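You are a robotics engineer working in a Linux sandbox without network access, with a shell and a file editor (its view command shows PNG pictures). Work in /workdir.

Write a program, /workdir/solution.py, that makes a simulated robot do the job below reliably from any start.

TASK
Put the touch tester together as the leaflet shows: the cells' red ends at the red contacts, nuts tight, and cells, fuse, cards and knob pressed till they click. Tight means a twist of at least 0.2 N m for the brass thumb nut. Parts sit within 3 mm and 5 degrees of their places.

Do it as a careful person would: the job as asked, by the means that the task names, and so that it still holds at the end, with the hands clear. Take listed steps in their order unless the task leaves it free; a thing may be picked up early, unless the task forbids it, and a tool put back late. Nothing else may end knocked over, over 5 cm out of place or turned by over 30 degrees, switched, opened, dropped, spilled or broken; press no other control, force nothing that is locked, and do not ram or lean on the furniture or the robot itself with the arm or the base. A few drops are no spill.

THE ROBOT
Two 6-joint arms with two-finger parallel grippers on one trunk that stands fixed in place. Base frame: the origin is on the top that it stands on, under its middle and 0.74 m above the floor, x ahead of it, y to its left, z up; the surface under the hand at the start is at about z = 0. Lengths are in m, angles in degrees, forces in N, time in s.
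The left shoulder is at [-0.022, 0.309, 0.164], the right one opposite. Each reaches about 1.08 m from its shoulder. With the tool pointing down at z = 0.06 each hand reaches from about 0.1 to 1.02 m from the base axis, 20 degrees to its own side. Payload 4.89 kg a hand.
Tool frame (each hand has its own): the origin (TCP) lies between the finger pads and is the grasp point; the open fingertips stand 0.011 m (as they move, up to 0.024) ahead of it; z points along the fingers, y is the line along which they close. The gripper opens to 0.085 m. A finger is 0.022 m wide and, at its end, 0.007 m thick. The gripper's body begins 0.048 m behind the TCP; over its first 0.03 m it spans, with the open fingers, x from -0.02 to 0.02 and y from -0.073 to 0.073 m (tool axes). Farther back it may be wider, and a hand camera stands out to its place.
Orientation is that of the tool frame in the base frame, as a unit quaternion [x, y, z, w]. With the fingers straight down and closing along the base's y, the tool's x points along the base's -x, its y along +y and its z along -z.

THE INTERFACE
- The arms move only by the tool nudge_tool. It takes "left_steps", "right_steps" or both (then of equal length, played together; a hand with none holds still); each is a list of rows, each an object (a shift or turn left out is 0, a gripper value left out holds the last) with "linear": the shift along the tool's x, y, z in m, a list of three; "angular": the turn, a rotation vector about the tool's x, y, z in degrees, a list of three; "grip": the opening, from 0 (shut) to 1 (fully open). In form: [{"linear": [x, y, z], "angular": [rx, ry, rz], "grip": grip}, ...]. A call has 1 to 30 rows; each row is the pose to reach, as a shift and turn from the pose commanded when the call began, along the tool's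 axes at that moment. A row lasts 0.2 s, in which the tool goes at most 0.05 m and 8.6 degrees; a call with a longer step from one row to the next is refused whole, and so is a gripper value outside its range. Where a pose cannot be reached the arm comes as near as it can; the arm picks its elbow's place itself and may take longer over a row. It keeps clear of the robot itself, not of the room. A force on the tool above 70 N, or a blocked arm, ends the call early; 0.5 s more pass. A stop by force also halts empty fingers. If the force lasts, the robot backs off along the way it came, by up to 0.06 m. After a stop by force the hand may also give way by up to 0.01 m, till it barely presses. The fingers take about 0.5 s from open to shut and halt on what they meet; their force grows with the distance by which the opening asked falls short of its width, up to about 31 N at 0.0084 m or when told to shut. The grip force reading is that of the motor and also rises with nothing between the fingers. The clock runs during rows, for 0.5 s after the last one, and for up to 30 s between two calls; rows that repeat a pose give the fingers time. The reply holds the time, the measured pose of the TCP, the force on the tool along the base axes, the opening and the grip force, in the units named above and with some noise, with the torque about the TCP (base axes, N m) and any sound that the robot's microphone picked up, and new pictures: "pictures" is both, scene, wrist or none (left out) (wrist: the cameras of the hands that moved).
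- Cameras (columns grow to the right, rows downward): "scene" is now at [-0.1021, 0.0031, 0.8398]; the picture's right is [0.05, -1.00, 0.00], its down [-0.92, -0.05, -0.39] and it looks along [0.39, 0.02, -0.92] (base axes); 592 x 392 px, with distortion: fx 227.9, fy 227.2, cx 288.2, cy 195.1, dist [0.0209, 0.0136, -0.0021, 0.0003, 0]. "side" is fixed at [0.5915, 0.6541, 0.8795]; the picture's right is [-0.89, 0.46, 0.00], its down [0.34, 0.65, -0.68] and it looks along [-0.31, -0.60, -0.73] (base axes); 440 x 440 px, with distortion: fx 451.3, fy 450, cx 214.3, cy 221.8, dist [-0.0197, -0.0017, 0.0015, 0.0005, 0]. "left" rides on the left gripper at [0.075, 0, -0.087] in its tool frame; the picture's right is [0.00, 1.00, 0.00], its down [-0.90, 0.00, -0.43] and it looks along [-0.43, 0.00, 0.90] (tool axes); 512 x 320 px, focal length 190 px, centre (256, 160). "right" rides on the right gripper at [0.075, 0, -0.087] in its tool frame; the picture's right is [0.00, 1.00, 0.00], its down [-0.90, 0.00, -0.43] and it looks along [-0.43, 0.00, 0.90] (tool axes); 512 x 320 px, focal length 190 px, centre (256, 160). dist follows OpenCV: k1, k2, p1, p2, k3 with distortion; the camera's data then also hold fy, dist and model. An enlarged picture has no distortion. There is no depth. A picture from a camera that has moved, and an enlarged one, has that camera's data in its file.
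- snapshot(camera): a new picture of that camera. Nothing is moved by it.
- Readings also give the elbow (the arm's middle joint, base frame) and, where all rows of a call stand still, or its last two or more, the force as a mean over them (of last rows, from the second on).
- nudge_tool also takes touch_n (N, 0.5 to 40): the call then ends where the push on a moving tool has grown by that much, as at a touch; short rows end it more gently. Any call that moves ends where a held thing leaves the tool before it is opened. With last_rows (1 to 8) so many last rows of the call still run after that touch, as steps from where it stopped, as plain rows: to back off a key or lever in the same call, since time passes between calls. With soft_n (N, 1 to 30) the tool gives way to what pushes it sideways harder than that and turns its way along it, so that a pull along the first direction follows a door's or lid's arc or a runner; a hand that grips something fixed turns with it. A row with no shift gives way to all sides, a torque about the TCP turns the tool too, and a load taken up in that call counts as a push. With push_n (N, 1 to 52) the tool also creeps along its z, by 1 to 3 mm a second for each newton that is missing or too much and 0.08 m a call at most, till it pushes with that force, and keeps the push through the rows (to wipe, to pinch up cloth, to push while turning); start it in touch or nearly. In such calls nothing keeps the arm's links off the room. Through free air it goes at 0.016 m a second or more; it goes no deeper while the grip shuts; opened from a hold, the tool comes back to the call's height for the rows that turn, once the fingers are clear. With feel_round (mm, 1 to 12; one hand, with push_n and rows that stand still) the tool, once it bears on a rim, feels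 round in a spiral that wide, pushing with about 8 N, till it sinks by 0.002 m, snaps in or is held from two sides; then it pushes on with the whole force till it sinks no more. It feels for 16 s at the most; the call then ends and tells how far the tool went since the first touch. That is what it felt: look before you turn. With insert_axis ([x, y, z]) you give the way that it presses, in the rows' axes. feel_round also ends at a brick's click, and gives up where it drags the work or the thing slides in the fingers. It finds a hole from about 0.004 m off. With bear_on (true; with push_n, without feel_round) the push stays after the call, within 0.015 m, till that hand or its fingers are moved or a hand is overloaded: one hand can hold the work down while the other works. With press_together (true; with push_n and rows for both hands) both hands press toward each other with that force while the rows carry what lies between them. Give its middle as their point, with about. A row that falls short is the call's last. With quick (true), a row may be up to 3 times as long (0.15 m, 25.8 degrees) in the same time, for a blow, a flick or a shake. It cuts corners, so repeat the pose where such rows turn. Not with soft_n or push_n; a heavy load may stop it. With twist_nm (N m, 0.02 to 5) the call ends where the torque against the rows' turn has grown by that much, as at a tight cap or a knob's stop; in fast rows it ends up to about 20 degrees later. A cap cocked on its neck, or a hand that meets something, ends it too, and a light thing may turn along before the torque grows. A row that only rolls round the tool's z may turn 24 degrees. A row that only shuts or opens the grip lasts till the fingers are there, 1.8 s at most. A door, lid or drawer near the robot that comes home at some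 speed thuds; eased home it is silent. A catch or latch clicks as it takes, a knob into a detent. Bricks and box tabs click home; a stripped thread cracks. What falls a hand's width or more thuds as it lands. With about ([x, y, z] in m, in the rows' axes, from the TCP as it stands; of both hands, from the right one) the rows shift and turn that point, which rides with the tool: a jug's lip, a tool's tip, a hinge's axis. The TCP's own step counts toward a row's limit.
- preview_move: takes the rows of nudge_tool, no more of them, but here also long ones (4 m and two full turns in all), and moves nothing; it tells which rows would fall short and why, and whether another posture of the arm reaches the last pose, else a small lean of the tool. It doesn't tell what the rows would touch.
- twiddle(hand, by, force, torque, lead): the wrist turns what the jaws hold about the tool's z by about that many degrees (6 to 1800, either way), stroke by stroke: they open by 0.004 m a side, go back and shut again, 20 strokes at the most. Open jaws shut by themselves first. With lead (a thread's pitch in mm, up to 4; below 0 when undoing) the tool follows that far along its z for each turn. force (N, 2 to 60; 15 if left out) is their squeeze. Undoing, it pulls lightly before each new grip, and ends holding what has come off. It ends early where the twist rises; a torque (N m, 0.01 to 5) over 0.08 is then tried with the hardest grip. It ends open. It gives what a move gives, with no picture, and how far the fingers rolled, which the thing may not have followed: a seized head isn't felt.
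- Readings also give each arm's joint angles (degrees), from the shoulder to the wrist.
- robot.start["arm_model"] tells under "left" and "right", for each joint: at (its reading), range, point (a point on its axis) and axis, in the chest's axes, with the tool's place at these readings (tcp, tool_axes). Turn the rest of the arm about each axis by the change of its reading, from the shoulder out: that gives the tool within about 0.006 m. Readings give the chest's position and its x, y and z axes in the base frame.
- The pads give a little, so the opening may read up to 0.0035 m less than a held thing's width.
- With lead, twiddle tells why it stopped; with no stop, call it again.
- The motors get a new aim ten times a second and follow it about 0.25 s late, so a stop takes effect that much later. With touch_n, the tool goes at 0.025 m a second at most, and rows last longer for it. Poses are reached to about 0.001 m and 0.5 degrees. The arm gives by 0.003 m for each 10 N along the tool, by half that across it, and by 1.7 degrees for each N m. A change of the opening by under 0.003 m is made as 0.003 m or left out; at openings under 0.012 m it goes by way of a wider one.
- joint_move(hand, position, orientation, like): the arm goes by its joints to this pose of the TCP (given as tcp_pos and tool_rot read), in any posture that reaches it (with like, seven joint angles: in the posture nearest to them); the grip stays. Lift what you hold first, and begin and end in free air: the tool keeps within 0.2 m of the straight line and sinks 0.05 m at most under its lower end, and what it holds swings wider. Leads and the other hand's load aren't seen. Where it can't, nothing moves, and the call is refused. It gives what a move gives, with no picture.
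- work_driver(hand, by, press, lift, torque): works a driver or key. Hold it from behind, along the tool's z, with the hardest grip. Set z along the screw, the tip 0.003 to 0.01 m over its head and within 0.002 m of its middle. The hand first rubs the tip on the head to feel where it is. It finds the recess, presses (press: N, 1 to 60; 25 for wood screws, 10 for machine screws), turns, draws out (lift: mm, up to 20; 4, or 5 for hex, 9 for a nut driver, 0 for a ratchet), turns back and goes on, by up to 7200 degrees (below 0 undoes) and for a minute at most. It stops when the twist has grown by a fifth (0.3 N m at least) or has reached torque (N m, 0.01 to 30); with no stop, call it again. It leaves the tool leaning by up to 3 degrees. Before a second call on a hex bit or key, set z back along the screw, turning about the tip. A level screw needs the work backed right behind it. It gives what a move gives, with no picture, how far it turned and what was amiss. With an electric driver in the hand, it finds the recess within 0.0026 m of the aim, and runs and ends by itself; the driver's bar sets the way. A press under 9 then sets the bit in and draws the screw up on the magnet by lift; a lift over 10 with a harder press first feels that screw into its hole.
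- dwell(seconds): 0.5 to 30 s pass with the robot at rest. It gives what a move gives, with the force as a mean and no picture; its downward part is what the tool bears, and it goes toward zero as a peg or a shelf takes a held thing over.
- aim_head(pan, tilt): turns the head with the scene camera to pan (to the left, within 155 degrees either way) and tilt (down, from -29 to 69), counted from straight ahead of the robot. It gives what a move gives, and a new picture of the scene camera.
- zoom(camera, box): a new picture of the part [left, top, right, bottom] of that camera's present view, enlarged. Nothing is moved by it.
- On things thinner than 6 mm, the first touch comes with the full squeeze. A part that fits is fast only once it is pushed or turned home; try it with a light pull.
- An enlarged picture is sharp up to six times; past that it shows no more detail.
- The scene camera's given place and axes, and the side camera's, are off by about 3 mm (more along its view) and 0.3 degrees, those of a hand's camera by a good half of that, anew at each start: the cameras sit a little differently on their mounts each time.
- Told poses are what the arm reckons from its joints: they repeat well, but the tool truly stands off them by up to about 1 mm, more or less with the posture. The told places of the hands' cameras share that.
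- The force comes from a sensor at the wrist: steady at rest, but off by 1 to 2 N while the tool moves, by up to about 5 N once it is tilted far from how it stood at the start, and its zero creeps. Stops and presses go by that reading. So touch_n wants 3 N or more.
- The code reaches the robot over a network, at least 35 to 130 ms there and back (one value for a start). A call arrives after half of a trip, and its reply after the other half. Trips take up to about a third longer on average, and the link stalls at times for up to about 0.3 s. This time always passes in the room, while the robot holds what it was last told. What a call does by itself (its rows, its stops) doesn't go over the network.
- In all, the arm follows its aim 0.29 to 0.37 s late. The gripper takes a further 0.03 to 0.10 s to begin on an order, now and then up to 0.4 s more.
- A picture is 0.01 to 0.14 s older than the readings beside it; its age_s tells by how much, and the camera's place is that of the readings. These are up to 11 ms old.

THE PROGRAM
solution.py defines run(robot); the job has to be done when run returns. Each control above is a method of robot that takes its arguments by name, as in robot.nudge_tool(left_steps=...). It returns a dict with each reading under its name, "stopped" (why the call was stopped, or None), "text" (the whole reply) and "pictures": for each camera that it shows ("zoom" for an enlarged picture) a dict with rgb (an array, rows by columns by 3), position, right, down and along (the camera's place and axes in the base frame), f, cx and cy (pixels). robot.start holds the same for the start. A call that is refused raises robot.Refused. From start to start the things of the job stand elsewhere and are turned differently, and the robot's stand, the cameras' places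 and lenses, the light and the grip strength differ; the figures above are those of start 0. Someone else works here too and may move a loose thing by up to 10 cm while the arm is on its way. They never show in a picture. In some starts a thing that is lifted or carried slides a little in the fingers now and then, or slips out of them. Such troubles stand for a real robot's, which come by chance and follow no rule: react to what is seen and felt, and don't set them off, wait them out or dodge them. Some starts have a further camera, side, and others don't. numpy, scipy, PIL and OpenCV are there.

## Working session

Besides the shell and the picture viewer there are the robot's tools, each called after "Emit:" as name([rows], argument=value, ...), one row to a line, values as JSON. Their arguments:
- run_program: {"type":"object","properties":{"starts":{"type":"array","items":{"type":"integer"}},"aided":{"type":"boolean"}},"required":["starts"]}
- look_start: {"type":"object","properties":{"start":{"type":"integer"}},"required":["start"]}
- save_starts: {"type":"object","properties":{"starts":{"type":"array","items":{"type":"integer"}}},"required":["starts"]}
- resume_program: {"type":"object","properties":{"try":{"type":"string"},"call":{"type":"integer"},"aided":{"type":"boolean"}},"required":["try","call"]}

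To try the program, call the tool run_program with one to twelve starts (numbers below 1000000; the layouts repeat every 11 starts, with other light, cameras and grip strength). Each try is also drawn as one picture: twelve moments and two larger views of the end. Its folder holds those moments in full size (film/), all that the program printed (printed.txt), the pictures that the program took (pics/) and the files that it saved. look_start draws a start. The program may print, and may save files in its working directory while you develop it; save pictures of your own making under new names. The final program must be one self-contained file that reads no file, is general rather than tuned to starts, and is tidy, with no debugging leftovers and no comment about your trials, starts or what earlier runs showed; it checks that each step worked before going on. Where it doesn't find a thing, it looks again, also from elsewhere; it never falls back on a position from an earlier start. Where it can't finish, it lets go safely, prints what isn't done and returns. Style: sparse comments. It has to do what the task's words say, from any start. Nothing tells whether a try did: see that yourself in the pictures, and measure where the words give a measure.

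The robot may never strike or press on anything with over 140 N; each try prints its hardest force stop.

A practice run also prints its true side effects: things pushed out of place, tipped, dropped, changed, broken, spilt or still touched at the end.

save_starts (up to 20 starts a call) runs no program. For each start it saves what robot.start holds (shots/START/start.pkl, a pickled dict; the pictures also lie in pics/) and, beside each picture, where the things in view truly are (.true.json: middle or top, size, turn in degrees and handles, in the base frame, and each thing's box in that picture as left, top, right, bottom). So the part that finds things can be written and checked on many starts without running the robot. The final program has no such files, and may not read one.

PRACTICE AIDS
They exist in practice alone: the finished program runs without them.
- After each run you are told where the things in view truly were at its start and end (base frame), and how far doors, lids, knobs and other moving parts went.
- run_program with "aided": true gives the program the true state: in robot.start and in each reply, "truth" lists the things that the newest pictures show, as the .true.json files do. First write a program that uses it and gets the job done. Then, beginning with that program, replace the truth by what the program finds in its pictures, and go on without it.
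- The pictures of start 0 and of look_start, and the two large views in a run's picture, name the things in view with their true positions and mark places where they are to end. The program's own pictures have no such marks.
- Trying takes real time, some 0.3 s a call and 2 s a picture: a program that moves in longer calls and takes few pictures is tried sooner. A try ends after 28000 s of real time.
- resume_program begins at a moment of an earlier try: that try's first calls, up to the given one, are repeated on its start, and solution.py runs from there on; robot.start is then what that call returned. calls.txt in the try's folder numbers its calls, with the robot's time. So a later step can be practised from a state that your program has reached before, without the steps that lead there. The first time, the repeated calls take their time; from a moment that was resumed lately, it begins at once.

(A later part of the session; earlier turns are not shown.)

```bash
cd /workdir; cat src/b_partskinds.py src/c_arms.py
```

```text
# ---------------------------------------------------------------- how the parts look

GREY, MAT, RED, ORANGE, YELLOW, GREEN, BLUE, PURPLE, WHITE, EXPECTED = (1 << k for k in range(10))
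ANY = 1023
CARD_COLOURS = {"red": RED, "blue": BLUE, "yellow": YELLOW, "white": WHITE}


def grid(xs, ys, zs):
    return np.array(list(itertools.product(xs, ys, zs)), float)


class Kind:
    """A part's shape and looks. `patches` are (colours, possible middles, least and greatest area) of what gives it
    away, `probes` are (colours, points) that must show so, `rests` are the ways it usually lies, and after a fall
    it may be tipped by up to `topple`. `core` is (colours, solid) of its main piece, `coat` lists those of all
    pieces from the bottom up, `standing` is what shows of it in a slot, and `axis` the line that it is round about.
    `face` is a probe that shows only from some sides: (colours, points, those sides, the colours from elsewhere)."""

    def __init__(self, name, shape, patches, probes, rests=(np.eye(4),), yaws=range(0, 360, 10), lifts=(0, 7, 14),
                 slack=(15, 15, 8, 8, 8, 15), tries=1, core=None, coat=None, standing=None, axis=None, phases=(0,),
                 face=None, topple=180):
        self.name, self.shape, self.rests, self.yaws, self.slack, self.tries = name, shape, rests, yaws, slack, tries
        self.patches = [(colours, np.array(middles) * MM, area) for colours, middles, area in patches]
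        self.lifts = np.array(lifts) * MM
        self.core = core and (core[0], Shape(smooth=[core[1]]))
        self.coat = [(colours, solid * MM) for colours, solid in coat or [core]]
        self.standing, self.axis, self.phases, self.face = standing or shape, axis, phases, face
        probes = probes + [face[:2]] if face else probes
        self.probes = np.vstack([points for _, points in probes]) * MM
        self.colours = np.concatenate([[colours] * len(points) for colours, points in probes])
        self.weights = np.concatenate([[1 / len(probes) / len(points)] * len(points) for _, points in probes])
        self.reach = np.linalg.norm(shape.points - shape.middle, axis=1).max()
        corners = shape.points[ConvexHull(shape.points).vertices]
        corners = np.unique(corners[np.argmax(corners @ grid(*[(-1, 0.01, 1)] * 3).T, axis=0)], axis=0)
        sides = [np.linspace(a, b, 6)[1:-1] for a, b in shape.points[shape.ends]
                 if np.linalg.norm(a - b) > 0.12 and a[2] == 0]
        self.hull = np.vstack([corners, *sides])
        if axis is None:
            tips = np.degrees(np.arccos(np.linspace(1, math.cos(math.radians(topple)), 70)))
            attitudes = [rot(EY * a) @ rot(EZ * 137.5 * k) for k, a in enumerate(tips)]
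        else:
            attitudes = [rot(EY * a) @ frame(axis, EY).T for a in range(0, 181, 15)]
        self.tumbles = [self.grounded(R) for R in attitudes + [T[:3, :3] for T in rests]]

    def grounded(self, R):
        """The pose in which it touches the table in an attitude."""
        return pose(-EZ * (self.shape.points @ R[2]).min(), R)

    def looks(self, view, poses):
        """The colours that the probes should have in a picture, for each of some poses."""
        colours = np.tile(self.colours, (len(poses), 1))
        if self.face:
            _, points, sides, otherwise = self.face
            toward = np.einsum("ij,ijk->ik", view.eye - poses[:, :3, 3], poses[:, :3, :3])
            colours[(toward @ np.transpose(sides)).max(1) < 0.35 * np.linalg.norm(toward, axis=1), -len(points):] = otherwise
        return colours


def outline(x, y, z):
    sides = np.linspace(-0.85, 0.85, 5)
    return np.vstack([grid(sides * x, (-y, y), [z]), grid((-x, x), sides * y, [z])])


def leaning(height, half, degrees):
    return [at(z=height + half * abs(math.sin(math.radians(a))), R=rot(EY * a)) for a in degrees]


SIDEWAYS, EDGEWAYS, HEADLONG = rot(EY * 90), rot(EX * 90), rot(EX * 180)
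KINDS = {kind.name: kind for kind in [
    Kind("cover", COVER, [(RED, [(SLOTS[0], 63, 3)], (150, 900)), (BLUE, [(SLOTS[1], 63, 3)], (150, 900))],
         [(colour, grid((x - 5, x + 5), (57, 69), [3])) for x, colour in zip(SLOTS, CARD_COLOURS.values())]
         + [(WHITE, outline(99, 84, 3)), (ANY - WHITE, outline(111, 96, 3))],
         yaws=range(0, 360, 4), lifts=(0, 18, 36), topple=30,
         coat=[(WHITE, box(-105, 105, -90, 90, 0, 3)), (GREY, rect(-62, 46, 49, 77, 3)), (GREY, box(-32, 32, -36, -24, 3, 28)),
               *[(colour, rect(x - 9, x + 9, 52, 74, 3)) for x, colour in zip(SLOTS, CARD_COLOURS.values())]]),
    Kind("chassis", CHASSIS, [(RED, [(34.5 + x, y, 23) for x, y in CELL_BAYS], (18, 900))],
         [(RED, grid([34.5 + x for x, _ in CELL_BAYS], (-56, -48), [25])), (ANY - MAT, outline(99, 84, 30)),
          (ANY - MAT, outline(99, 84, 2)), (MAT, outline(122, 107, 20))],
         yaws=range(0, 360, 4), lifts=[0], slack=(15, 15, 1, 0.2, 0.2, 15), tries=2,
         coat=[(GREY | WHITE, box(-105, 105, -90, 90, 0, 36)),
               *[(RED, box(x + 32, x + 37, y - 8, y + 8, 8, 27)) for x, y in CELL_BAYS]]),
    Kind("board", BOARD, [(BLUE, [(60, 0, 9)], (70, 700))],
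         [(BLUE, grid((55, 65), (-5, 5), [9])), (GREEN, grid((-70, -64), (-10, 0, 10), [1.7])),
          (GREEN | YELLOW, grid((-60, -36, -8, 20, 48, 70), (-20, 20), [1.7])), (GREY, grid(SLOTS, (-12, 0, 12), [9]))],
         leaning(0, 75, (0, -8, 8)), range(0, 360, 4), topple=65,
         coat=[(GREEN | YELLOW | GREY | WHITE, box(-75, 75, -25, 25, 0, 12)), (BLUE, box(53, 67, -7, 7, 2, 14))]),
    *[Kind(name + " card", CARD, [(colour, [(0, 0, 23), (0, 0, 35), (0, 0, 41)], (90, 2000))]
           + [(YELLOW, [(0, 0, 4)], (70, 300))] * (colour == WHITE),
           [(colour, grid((-2.9, 2.9), (-13, -6, 6, 13), (39, 41))), (colour, grid([0], (-12, 0, 12), (20, 29, 35))),
            (ANY - colour, grid([0], (-24, 24), [38]))],
           [at(z=5), at(z=4.05, R=SIDEWAYS), at(z=42, R=HEADLONG), at(z=15, R=EDGEWAYS)], tries=2,
           core=(colour, CARD_HEAD), coat=[(colour, np.vstack([CARD_HEAD, card_blade(0)]))], standing=STANDING_CARD,
           face=(YELLOW | ORANGE | GREY, grid([0], np.linspace(-12, 12, 12), [4]), (EX, -EX), ANY))
      for name, colour in CARD_COLOURS.items()],
    Kind("cell", CELL, [(PURPLE, [(-6, 0, 0)], (350, 1700))],
         [(PURPLE, grid((-28, -15, 0, 15), (-4, 4), (-4, 4))), (RED, grid([26], (-4, 4), (-4, 4)))],
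         leaning(9, 32, (0, -10, 10)), core=(PURPLE | RED, cell_piece(-32.5, 31.7)), axis=EX),
    Kind("nut", NUT, [(YELLOW, [(0, 0, 11)], (200, 1100))],
         [(YELLOW, ring(0, 0, 9.5, 11, 8)), (ANY - YELLOW, ring(0, 0, 21, 8, 8))],
         [at(), at(z=14, R=HEADLONG), at(z=13, R=EDGEWAYS)], range(0, 360, 15), slack=(15, 15, 6, 5, 5, 15), tries=2,
         core=(YELLOW, lathe(0, 0, [(12.5, 5), (12.5, 14)])), axis=EZ, phases=(0, 5, -5)),
    Kind("knob", KNOB, [(WHITE, [(0, 0, 16)], (60, 330)), (GREY, [(0, 0, 8)], (180, 900))],
         [(GREY, ring(0, 0, 9.3, 14, 8)), (GREY, ring(0, 0, 9.3, 8, 8, 22)), (ANY - GREY, ring(0, 0, 21, 8, 8))],
         [at(), at(z=16, R=HEADLONG), at(z=10.9, R=EDGEWAYS)], range(0, 360, 15), slack=(15, 15, 6, 5, 5, 15), tries=2,
         core=(GREY, KNOB_BODY), axis=EZ, face=(WHITE, ring(0, 0, 3.5, 16, 6), [EZ], GREY)),
    Kind("fuse", FUSE, [(ORANGE, [(0, 0, 13.7)], (45, 420))],
         [(ORANGE, grid([0], (-7.5, -3, 3, 7.5), (10, 17.5))), (GREY | WHITE, grid([0], (-4.7, 4.7), [4])),
          (ANY - ORANGE, grid((-16, 16), (-16, 16), (-2, 30)))],
         [at(z=2.3, R=SIDEWAYS), at(z=19.85, R=HEADLONG), at(z=9.5, R=EDGEWAYS), at(z=10, R=rot(EY * 115)),
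          at(z=0, R=rot(EY * 65))], slack=(15, 15, 8, 15, 15, 15), tries=2, core=(ORANGE, FUSE_BODY))]}


# ---------------------------------------------------------------- kinematics and clearance

UPPER, FORE, WRIST, TOOL, OFFSET = 0.425, 0.392, 0.1, 0.242, 0.134
LOWEST = np.array([-165, -90, 12, -60, 22, -168])
HIGHEST = np.array([165, 105, 157.5, 265, 158, 168])
CAMERA = at(75, 0, -87.8, np.array([[0, -0.9027, -0.4303], [1, 0, 0], [0, -0.4303, 0.9027]]))
COLLAR = 0.1
STAND = np.array([[0, 0, 0, 0, 0, 0.06, 0.048], [0.035, 0, 0.095, -0.08, 0, 0.095, 0.028],
                  [0, 0, 0.1, -0.15, 0, 0.8, 0.022]])


def ball_gaps(centres, radii, capsules):
    """Least gap between spheres (n, k, 3) and capsules (n or 1, m, 7), for each n."""
    a, run = capsules[:, None, :, :3], capsules[:, None, :, 3:6] - capsules[:, None, :, :3]
    to = centres[:, :, None] - a
    t = np.clip((to * run).sum(-1) / np.maximum((run * run).sum(-1), 1e-9), 0, 1)
    return (np.linalg.norm(to - t[..., None] * run, axis=-1) - radii[:, None] - capsules[:, None, :, 6]).min((1, 2))


class Chain:
    """One arm with its elbow up; the left one is the mirror image of the right."""

    def __init__(self, base):
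        self.flip = np.array([1.0, -np.sign(base[1]), 1.0])
        self.base = np.asarray(base, float)

    def links(self, q):
        """Capsules (n, 8, 7) from the foot to the flange, and tool poses (n, 4, 4)."""
        pan, lift, elbow, wrist, bend, roll = np.radians(np.atleast_2d(q)).T[:, :, None]
        out = np.cos(pan) * EX + np.sin(pan) * EY
        side = np.cos(pan) * EY - np.sin(pan) * EX

        def along(a):
            return np.cos(a) * EZ + np.sin(a) * out

        hub = self.base * self.flip + 0 * out
        shoulder = hub + 0.138 * side
        joint = shoulder + UPPER * along(lift)
        first = joint - 0.131 * side + FORE * along(lift + elbow)
        second = first + 0.127 * side
        reach = along(lift + elbow - wrist + np.pi / 2)
        third = second + WRIST * reach
        z = np.cos(bend) * side + np.sin(bend) * along(lift + elbow - wrist + np.pi)
        x = -np.cos(roll) * reach - np.sin(roll) * np.cross(z, reach)
        T = np.tile(np.eye(4), (len(z), 1, 1))
        T[:, :3, :3] = np.stack([x, np.cross(z, x), z], -1) * self.flip[:, None] * self.flip
        T[:, :3, 3] = (third + TOOL * z) * self.flip
        bones = [(hub - 0.164 * EZ, hub - 0.13 * EZ, 0.075), (hub - 0.1 * EZ, hub + 0.02 * EZ, 0.06),
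                 (shoulder - 0.1 * side, shoulder + 0.02 * side, 0.06), (shoulder, joint, 0.052),
                 (joint - 0.13 * side, joint + 0.01 * side, 0.057), (joint - 0.131 * side, first, 0.04),
                 (first - 0.02 * side, second, 0.042), (second - 0.01 * reach, third + 0.01 * reach, 0.042),
                 (third - 0.02 * z, third + 0.09 * z, 0.042)]
        capsules = [np.column_stack([a * self.flip, b * self.flip, np.full(len(z), r)]) for a, b, r in bones]
        return np.stack(capsules, 1), T

    def solve(self, poses):
        """Joint angles (n, 6) for tool poses; NaN where there are none within the limits."""
        poses = np.asarray(poses).reshape(-1, 4, 4)
        x, z = poses[:, :3, 0] * self.flip, poses[:, :3, 2] * self.flip
        centre = (poses[:, :3, 3] - self.base) * self.flip - TOOL * z
        with np.errstate(invalid="ignore", divide="ignore"):
            pan = np.arctan2(centre[:, 1], centre[:, 0]) - np.arcsin(OFFSET / np.hypot(centre[:, 0], centre[:, 1]))
            out = np.cos(pan)[:, None] * EX + np.sin(pan)[:, None] * EY
            bend = np.arccos(np.clip((z * np.cross(EZ, out)).sum(1), -1, 1))
            pitch = np.arctan2((z * out).sum(1), z[:, 2]) - np.pi / 2
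            reach = np.cos(pitch)[:, None] * EZ + np.sin(pitch)[:, None] * out
            rest = centre - WRIST * reach
            u, v = (rest * out).sum(1), rest[:, 2]
            elbow = np.arccos((u * u + v * v - UPPER ** 2 - FORE ** 2) / (2 * UPPER * FORE))
            lift = np.arctan2(u, v) - np.arctan2(FORE * np.sin(elbow), UPPER + FORE * np.cos(elbow))
            roll = np.arctan2((x * np.cross(reach, z)).sum(1), -(x * reach).sum(1))
            q = np.degrees(np.column_stack([pan, lift, elbow, lift + elbow - pitch + np.pi / 2, bend, roll]))
            q[:, 3] = (q[:, 3] + 76) % 360 - 76
        return q


def within_limits(q):
    return np.all((q >= LOWEST) & (q <= HIGHEST), axis=-1)


def arm_balls(capsules):
    """Spheres along the links beyond the shoulder."""
    counts = {3: 5, 4: 3, 5: 7, 6: 3, 7: 3, 8: 3}
    spots = [(k, t) for k, n in counts.items() for t in np.linspace(0, 1, n)]
    index, t = np.array([k for k, _ in spots]), np.array([t for _, t in spots])[None, :, None]
    return capsules[:, index, :3] * (1 - t) + capsules[:, index, 3:6] * t, capsules[0, index, 6]


def between(A, B, count):
    """Poses on the straight way from A to B, both included."""
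    t = np.linspace(0, 1, count + 1)[:, None]
    poses = np.tile(np.eye(4), (count + 1, 1, 1))
    poses[:, :3, 3] = A[:3, 3] + (B[:3, 3] - A[:3, 3]) * t
    poses[:, :3, :3] = A[:3, :3] @ Rotation.from_rotvec(rotvec(A[:3, :3].T @ B[:3, :3]) * t, degrees=True).as_matrix()
    return poses


def straight(A, B, step=0.01, turn=3.0):
    distance, degrees = gap(A, B)
    return between(A, B, max(1, math.ceil(max(distance / step, degrees / turn))))


def paced(poses, step, turn):
    """Thins out a dense path into rows."""
    rows, last = [], poses[0]
    for here, ahead in zip(poses[1:], poses[2:]):
        distance, degrees = gap(last, ahead)
        if distance > step or degrees > turn:
            rows.append(here)
            last = here
    return rows + [poses[-1]]


class Setback(Exception):
    """A move or a look did not work out; the step may be tried again."""


class Impasse(Exception):
    """The job cannot be finished."""


class Arm:
    """One arm with its gripper and camera."""

    def __init__(self, robot, name, room):
        self.robot, self.name, self.room = robot, name, room
        start = robot.start
        self.chain = Chain(np.add(start["arm_model"][name]["point"][0], start["chest position"]))
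        room.feet.append(self.chain.base)
        self.other = None
        self.load = self.grasp = None
        self.mat = None
        self.sounds = ""
        self.correction = np.eye(4)
        self.note(start)
        self.aim = self.T.copy()
        self.home = pose(np.array([0.4, -0.52, 0.35]) * self.chain.flip, DOWN)
        self.at_home = self.body(self.chain.solve(self.home), 85)
        self.mount = inv(self.T) @ View(start["pictures"][name]).told

    def note(self, reply):
        name = self.name
        self.T = pose(reply[name + "_tcp_pos"], Rotation.from_quat(reply[name + "_tool_rot"]).as_matrix())
        self.width = reply[name + "_gripper_width"] / MM
        self.force = np.array(reply.get(name + "_mean force", reply[name + "_ft_force"]))

    def call(self, tool, **arguments):
        reply = getattr(self.robot, tool)(**arguments)
        for arm in (self, self.other):
            arm.note(reply)
        self.sounds += " ".join(line for line in reply["text"].split("\n") if line.startswith("heard"))
        return reply

    def rows(self, poses, width=None):
        grip = {} if width is None else {"grip": float(np.clip(width / 85.0, 0, 1))}
        rows, last = [], np.zeros(3)
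        for step in (inv(self.aim) @ T for T in poses):
            turn = rotvec(step[:3, :3])
            last = min(turn, turn - 360 * unit(turn + 1e-12), key=lambda v: np.linalg.norm(v - last))
            rows.append(dict(linear=step[:3, 3].tolist(), angular=last.tolist(), **grip))
        return rows

    def play(self, poses, width=None, **options):
        """Runs through the poses; returns why it stopped early, if it did."""
        for k in range(0, len(poses), 30):
            part = poses[k:k + 30]
            reply = self.call("nudge_tool", **{self.name + "_steps": self.rows(part, width)}, **options)
            self.aim = part[-1].copy()
            distance, degrees = gap(self.aim, self.T)
            if reply["stopped"] or options.get("push_n") or distance > 0.015 or degrees > 3:
                self.aim = self.T.copy() if degrees > 1.5 else pose(self.T[:3, 3], self.aim[:3, :3])
                return reply["stopped"] or "fell short"
        return None

    def line(self, goal, step=0.02, hold=0, **options):
        return self.play(list(straight(self.aim, goal, step, 6.0)[1:]) + [goal] * hold, **options)

    def fingers(self, width):
        self.play([self.aim] * 4, width)

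    def roll_to(self, goal):
        """Moves by the joints to a pose close by that differs mainly by the roll of the wrist."""
        start, end = self.chain.solve([self.aim, goal])
        self.play([*self.chain.links(np.linspace(start, end, 2 + int(abs(end - start)[5] / 7))[1:])[1], goal])

    def pause(self, seconds=0.5):
        self.call("dwell", seconds=seconds)

    def sink(self, goal, heights):
        """Comes down over a pose in stages and learns how far the arm stands off its aim; returns what to aim at."""
        aim = goal
        for height in heights:
            self.line(shifted(aim, EZ * height), 0.008, hold=1)
            here = shifted(self.T, EZ * (goal[2, 3] - self.T[2, 3]))
            aim = blend([aim] + [goal @ inv(here) @ aim] * 3)
        return aim

    # ---- clearance and routes

    def balls(self, poses, width, load=None):
        centres, radii = gripper_balls(width)
        if load is not None:
            thing, held = load
            centres = np.vstack([centres, apply(held, thing.kind.hull)])
            radii = np.concatenate([radii, np.zeros(len(thing.kind.hull))])
        return placed(poses, centres), radii

    def body(self, q=None, width=None):
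        """Capsules that stand for the whole arm."""
        capsules, T = self.chain.links(self.chain.solve(self.T) if q is None else q)
        centres, radii = self.balls(T, width or self.width, self.load)
        return np.vstack([capsules[0], np.column_stack([centres[0], centres[0], radii])])

    def own_gaps(self, q, width, load=None, partner=None, meeting=False):
        """Gaps to the robot's own body, beyond what its controller insists on."""
        capsules, T = self.chain.links(q)
        hand, limb = self.balls(T, width, load), arm_balls(capsules)
        partner = self.other.body() if partner is None else partner
        return np.min([ball_gaps(*hand, capsules[:, :4]) - 0.016, ball_gaps(*hand, STAND[None]) - 0.004,
                       ball_gaps(*hand, capsules[:, 5:6]) - 0.01,
                       ball_gaps(limb[0][:, -6:], limb[1][-6:], capsules[:, :4]) - 0.02,
                       ball_gaps(*limb, STAND[None]) - 0.012, ball_gaps(*limb, partner[None]) - 0.025,
                       ball_gaps(*limb, partner[None, 2:4]) - 0.034, ball_gaps(*hand, partner[None, 2:4]) - 0.038,
                       ball_gaps(*hand, partner[None, :9]) - 0.025,
                       ball_gaps(*hand, partner[None, 9:]) - (-1.0 if meeting else 0.008)], axis=0)

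    def room_gaps(self, q, width, load=None, skip=(), pads=True):
        capsules, T = self.chain.links(q)
        hand, limb = self.balls(T, width, load), arm_balls(capsules)
        first = 0 if pads else 14
        centres = np.concatenate([hand[0][:, first:], limb[0][:, 8:]], axis=1)
        radii = np.concatenate([hand[1][first:], limb[1][8:] + 0.008])
        return (self.room.distance(centres.reshape(-1, 3), skip).reshape(len(T), -1) - radii).min(1)

    def free(self, poses, margin=0.012, load=None, width=None):
        """Which tool poses can be held with room to spare."""
        q = self.chain.solve(poses)
        good = within_limits(q)
        width = self.width if width is None else width
        if good.any():
            good[good] = (self.own_gaps(q[good], width, load) > 0) & (self.room_gaps(q[good], width, load) > margin)
        return good

    def ways(self, start, goal):
        """Dense joint paths from one pose to another, the plainest first."""
        def by_line(A, B):
            return self.chain.solve(straight(A, B))

        def by_joints(A, B):
            a, b = self.chain.solve([A, B])
            span = np.abs(b - a) / (0.9, 0.9, 0.9, 1.5, 1.5, 2.5)
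            return np.linspace(a, b, 2 + int(np.nan_to_num(span).max()))

        def outward(T, z):
            away = unit((T[:3, 3] - self.chain.base) * (1, 1, 0))
            near = max(0.0, 0.3 - (T[:3, 3] - self.chain.base) @ away)
            rise = max(0.0, z - T[2, 3])
            return shifted(T, EZ * rise + away * min(near, rise))

        for z in (0.0, 0.12, 0.17, 0.24, 0.34):
            A, B = outward(start, z), outward(goal, z)
            for method in (by_line, by_joints):
                yield np.vstack([by_line(start, A), method(A, B), by_line(B, goal)])
        rolls = self.chain.solve([start, goal])[:, 5]
        chance = np.random.default_rng(0)
        for k in range(120):
            A, B = outward(start, chance.uniform(0, 0.3)), outward(goal, chance.uniform(0, 0.3))
            q = np.nan_to_num(self.chain.solve([A, B])).mean(0) + chance.normal(0, (12, 12, 12, 15, 15, 0))
            q[5] = chance.uniform(rolls.min(), rolls.max())
            via = self.chain.links(np.clip(q, LOWEST, HIGHEST))[1][0]
            yield np.vstack([by_line(start, A), by_joints(A, via), by_joints(via, B), by_line(B, goal)])

    def route(self, goal):
        """Clear paths to a pose: first those with ample room, then the widest of the tight ones."""
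        tight = []
        for q in self.ways(self.aim, goal):
            beyond = np.maximum(LOWEST - q, q - HIGHEST)
            if not np.all(beyond < np.maximum(beyond[0], 0) + 1.5) or np.abs(np.diff(q, axis=0)).max() > 12:
                continue
            T = self.chain.links(q)[1]
            from_ends = np.linalg.norm(T[:, :3, 3] - T[[0, -1], None, :3, 3], axis=2)
            abroad = np.linalg.norm(T[:, :2, 3] - T[[0, -1], None, :2, 3], axis=2).min(0) > 0.05
            centres, radii = self.balls(T[abroad], self.width, self.load)
            height = (centres[..., 2] - radii).min(initial=1.0)
            if height < 0.055:
                continue

            def clear(gaps, margin, widening):
                return np.all(gaps >= np.minimum(margin, (gaps[[0, -1], None] - 1.5 * MM + widening * from_ends).min(0)))

            room, own = self.room_gaps(q, self.width, self.load), self.own_gaps(q, self.width, self.load)
            T[0], T[-1] = self.aim, goal
            if height > 0.07 and clear(room, 0.018, 0.1) and clear(own, 0.003, 0.1):
                yield T
            elif clear(room, 0.006, 0) and clear(own, -0.008, 0):
                tight.append((-np.minimum(room, 0.018).mean() - np.minimum(own, 0).min(), T))
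        yield from (T for _, T in sorted(tight, key=lambda t: t[0]))

    def allowed(self, path, further=()):
        """Asks the controller whether it can follow a path and then go on through some poses."""
        scale = 1.0
        while len(rows := paced(path, 0.05 * scale, 12 * scale) + list(further)) > 30:
            scale *= 1.3
        try:
            return "every row is in reach" in self.robot.preview_move(**{self.name + "_steps": self.rows(rows)})["text"]
        except self.robot.Refused:
            return False

    def go(self, goal, further=()):
        """Travels through free air; returns False, without moving, if there is no way."""
        for path in itertools.islice(self.route(goal), 3):
            if self.allowed(path, further):
                rows = paced(path, 0.03 if self.load else 0.045, 8.0)
                stopped = self.play(rows + [goal])
                if stopped:
                    raise Setback(f"the {self.name} arm was stopped on its way: {stopped}")
                self.trim()
                return True
        return False

    def trim(self):
        """Keeps the tracked aim from drifting away from the readings."""
        distance, degrees = gap(self.aim, self.T)
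        if distance > 1.5 * MM or degrees > 0.9:
            goal, self.aim = self.aim, self.T.copy()
            self.line(goal, hold=1)

    # ---- camera

    def picture(self, *boxes):
        """An enlarged picture of one part of the camera's view, or of four that make up the whole."""
        shots = [self.robot.zoom(camera=self.name, box=[float(b) for b in box])["pictures"]["zoom"] for box in boxes]
        tiles = [np.asarray(shot["rgb"]) for shot in shots]
        rgb = np.vstack([np.hstack(tiles[:2]), np.hstack(tiles[2:])]) if len(tiles) == 4 else tiles[0]
        view = View({**shots[0], "rgb": rgb}, self.correction)
        view.tool = view.told @ inv(self.mount)
        view.screens = [(gripper_shape(self.width), view.tool), *self.room.backdrop()]
        view.bars = np.vstack([STAND, self.body()[:7], self.other.body()[:9]])
        if self.mat is not None:
            paint(view, self.mat)
        return view

    def overview(self):
        return self.picture(*[(x, y, x + 256, y + 160) for y in (0, 160) for x in (0, 256)])

    def look(self, points, spare=1.3, most=6.0):
        """An enlarged picture of the part of the view that holds the points."""
        local = apply(inv(self.T @ self.mount @ self.correction), np.atleast_2d(points))
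        pixels = np.clip(local[:, :2] / np.maximum(local[:, 2:], 0.01) * 190.4 + (256, 160), 0, (512, 320))
        low, high = pixels.min(0), pixels.max(0)
        share = ((high - low) / (512, 320)).max() * spare
        if share > 0.75:
            return self.overview()
        half = np.array([256, 160]) * max(share, 1 / most)
        middle = np.clip((low + high) / 2, half, (512, 320) - half)
        return self.picture([*(middle - half), *(middle + half)])

    def viewpoints(self, point, distance, taken):
        """Tool poses with a clear sight of a point, apart from the eyes `taken`; the handiest first."""
        away = heading(point - self.chain.base)
        leans = [(0, 0), (15, 0), (30, 0), (45, 0), (25, 50), (25, -50), (20, 180)]
        poses, costs = [], []
        for (lean, swing), yaw, side in itertools.product(leans, range(0, 360, 30), (-0.3, 0, 0.3)):
            R = frame(rot(EZ * (away + swing)) @ rot(EY * lean) @ -EZ, rot(EZ * yaw) @ EX)
            poses.append(pose(point - R @ (CAMERA[:3, 3] + distance * unit((-0.27, side, 1))), R))
            costs.append(lean + (0 if taken or side else 10))
        poses = np.array(poses)
        eyes = (poses @ CAMERA)[:, :3, 3]
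        q = self.chain.solve(poses)
        travel = np.abs(q - self.chain.solve(self.T)) @ (0.3, 0.2, 0.2, 0.2, 0.2, 0.15)
        costs = costs + travel + [2 * max(0.0, angle(eye - point, EZ) - 25) for eye in eyes]
        good = self.free(poses, 0.02) & [all(angle(eye - point, old - point) > 28 for old in taken) for eye in eyes]
        for k in np.argsort(np.where(good, costs, 1e9))[:good.sum()]:
            bars = np.vstack([STAND, self.chain.links(q[k])[0][0, :6], self.other.body()])
            above = point + np.linspace(0.06, distance, 8)[:, None] * unit(eyes[k] - point)
            if sight_gaps(eyes[k], point[None], bars)[0] > 0.012 and self.room.distance(above).min() > 0.008:
                yield poses[k]

    def calibrate(self):
        """Finds how the camera really sits on its mount, from the look of the fingers."""
        sights = []
        for width in (85, 50, 14):
            self.fingers(width)
            self.pause()
            for side in ((-1, 1) if width > 20 else (0,)):
                spot = np.array([4, side * (self.width / 2 + 3), tip(self.width) - 14]) * MM
                view = self.look(apply(self.T, spot), most=3.6)
                view.screens = []
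                sights.append((view, finger_shape(self.width), inv(self.T) @ view.told))
        self.mount = blend([mount for _, _, mount in sights])
        for view, _, _ in sights:
            view.T = self.mount
        shapes = [shape for _, shape, _ in sights]
        views, T, score = [view for view, _, _ in sights], np.eye(4), 0.0
        for step, width in ((2.2, 12), (0.7, 5)):
            offsets = np.array([p for p in grid(*[(0, -step, step)] * 3) if not (p[0] and p[1])]) * (1, 1, 2) * MM
            fits = [fit(views, shapes, shifted(T, self.mount[:3, :3] @ offset), (4, 4, 4, 0.2, 0.2, 0.2), width)
                    for offset in offsets]
            T, score = max(fits + [(T, score)], key=lambda f: f[1])
        self.correction = inv(self.mount) @ inv(T) @ self.mount
        return score
```

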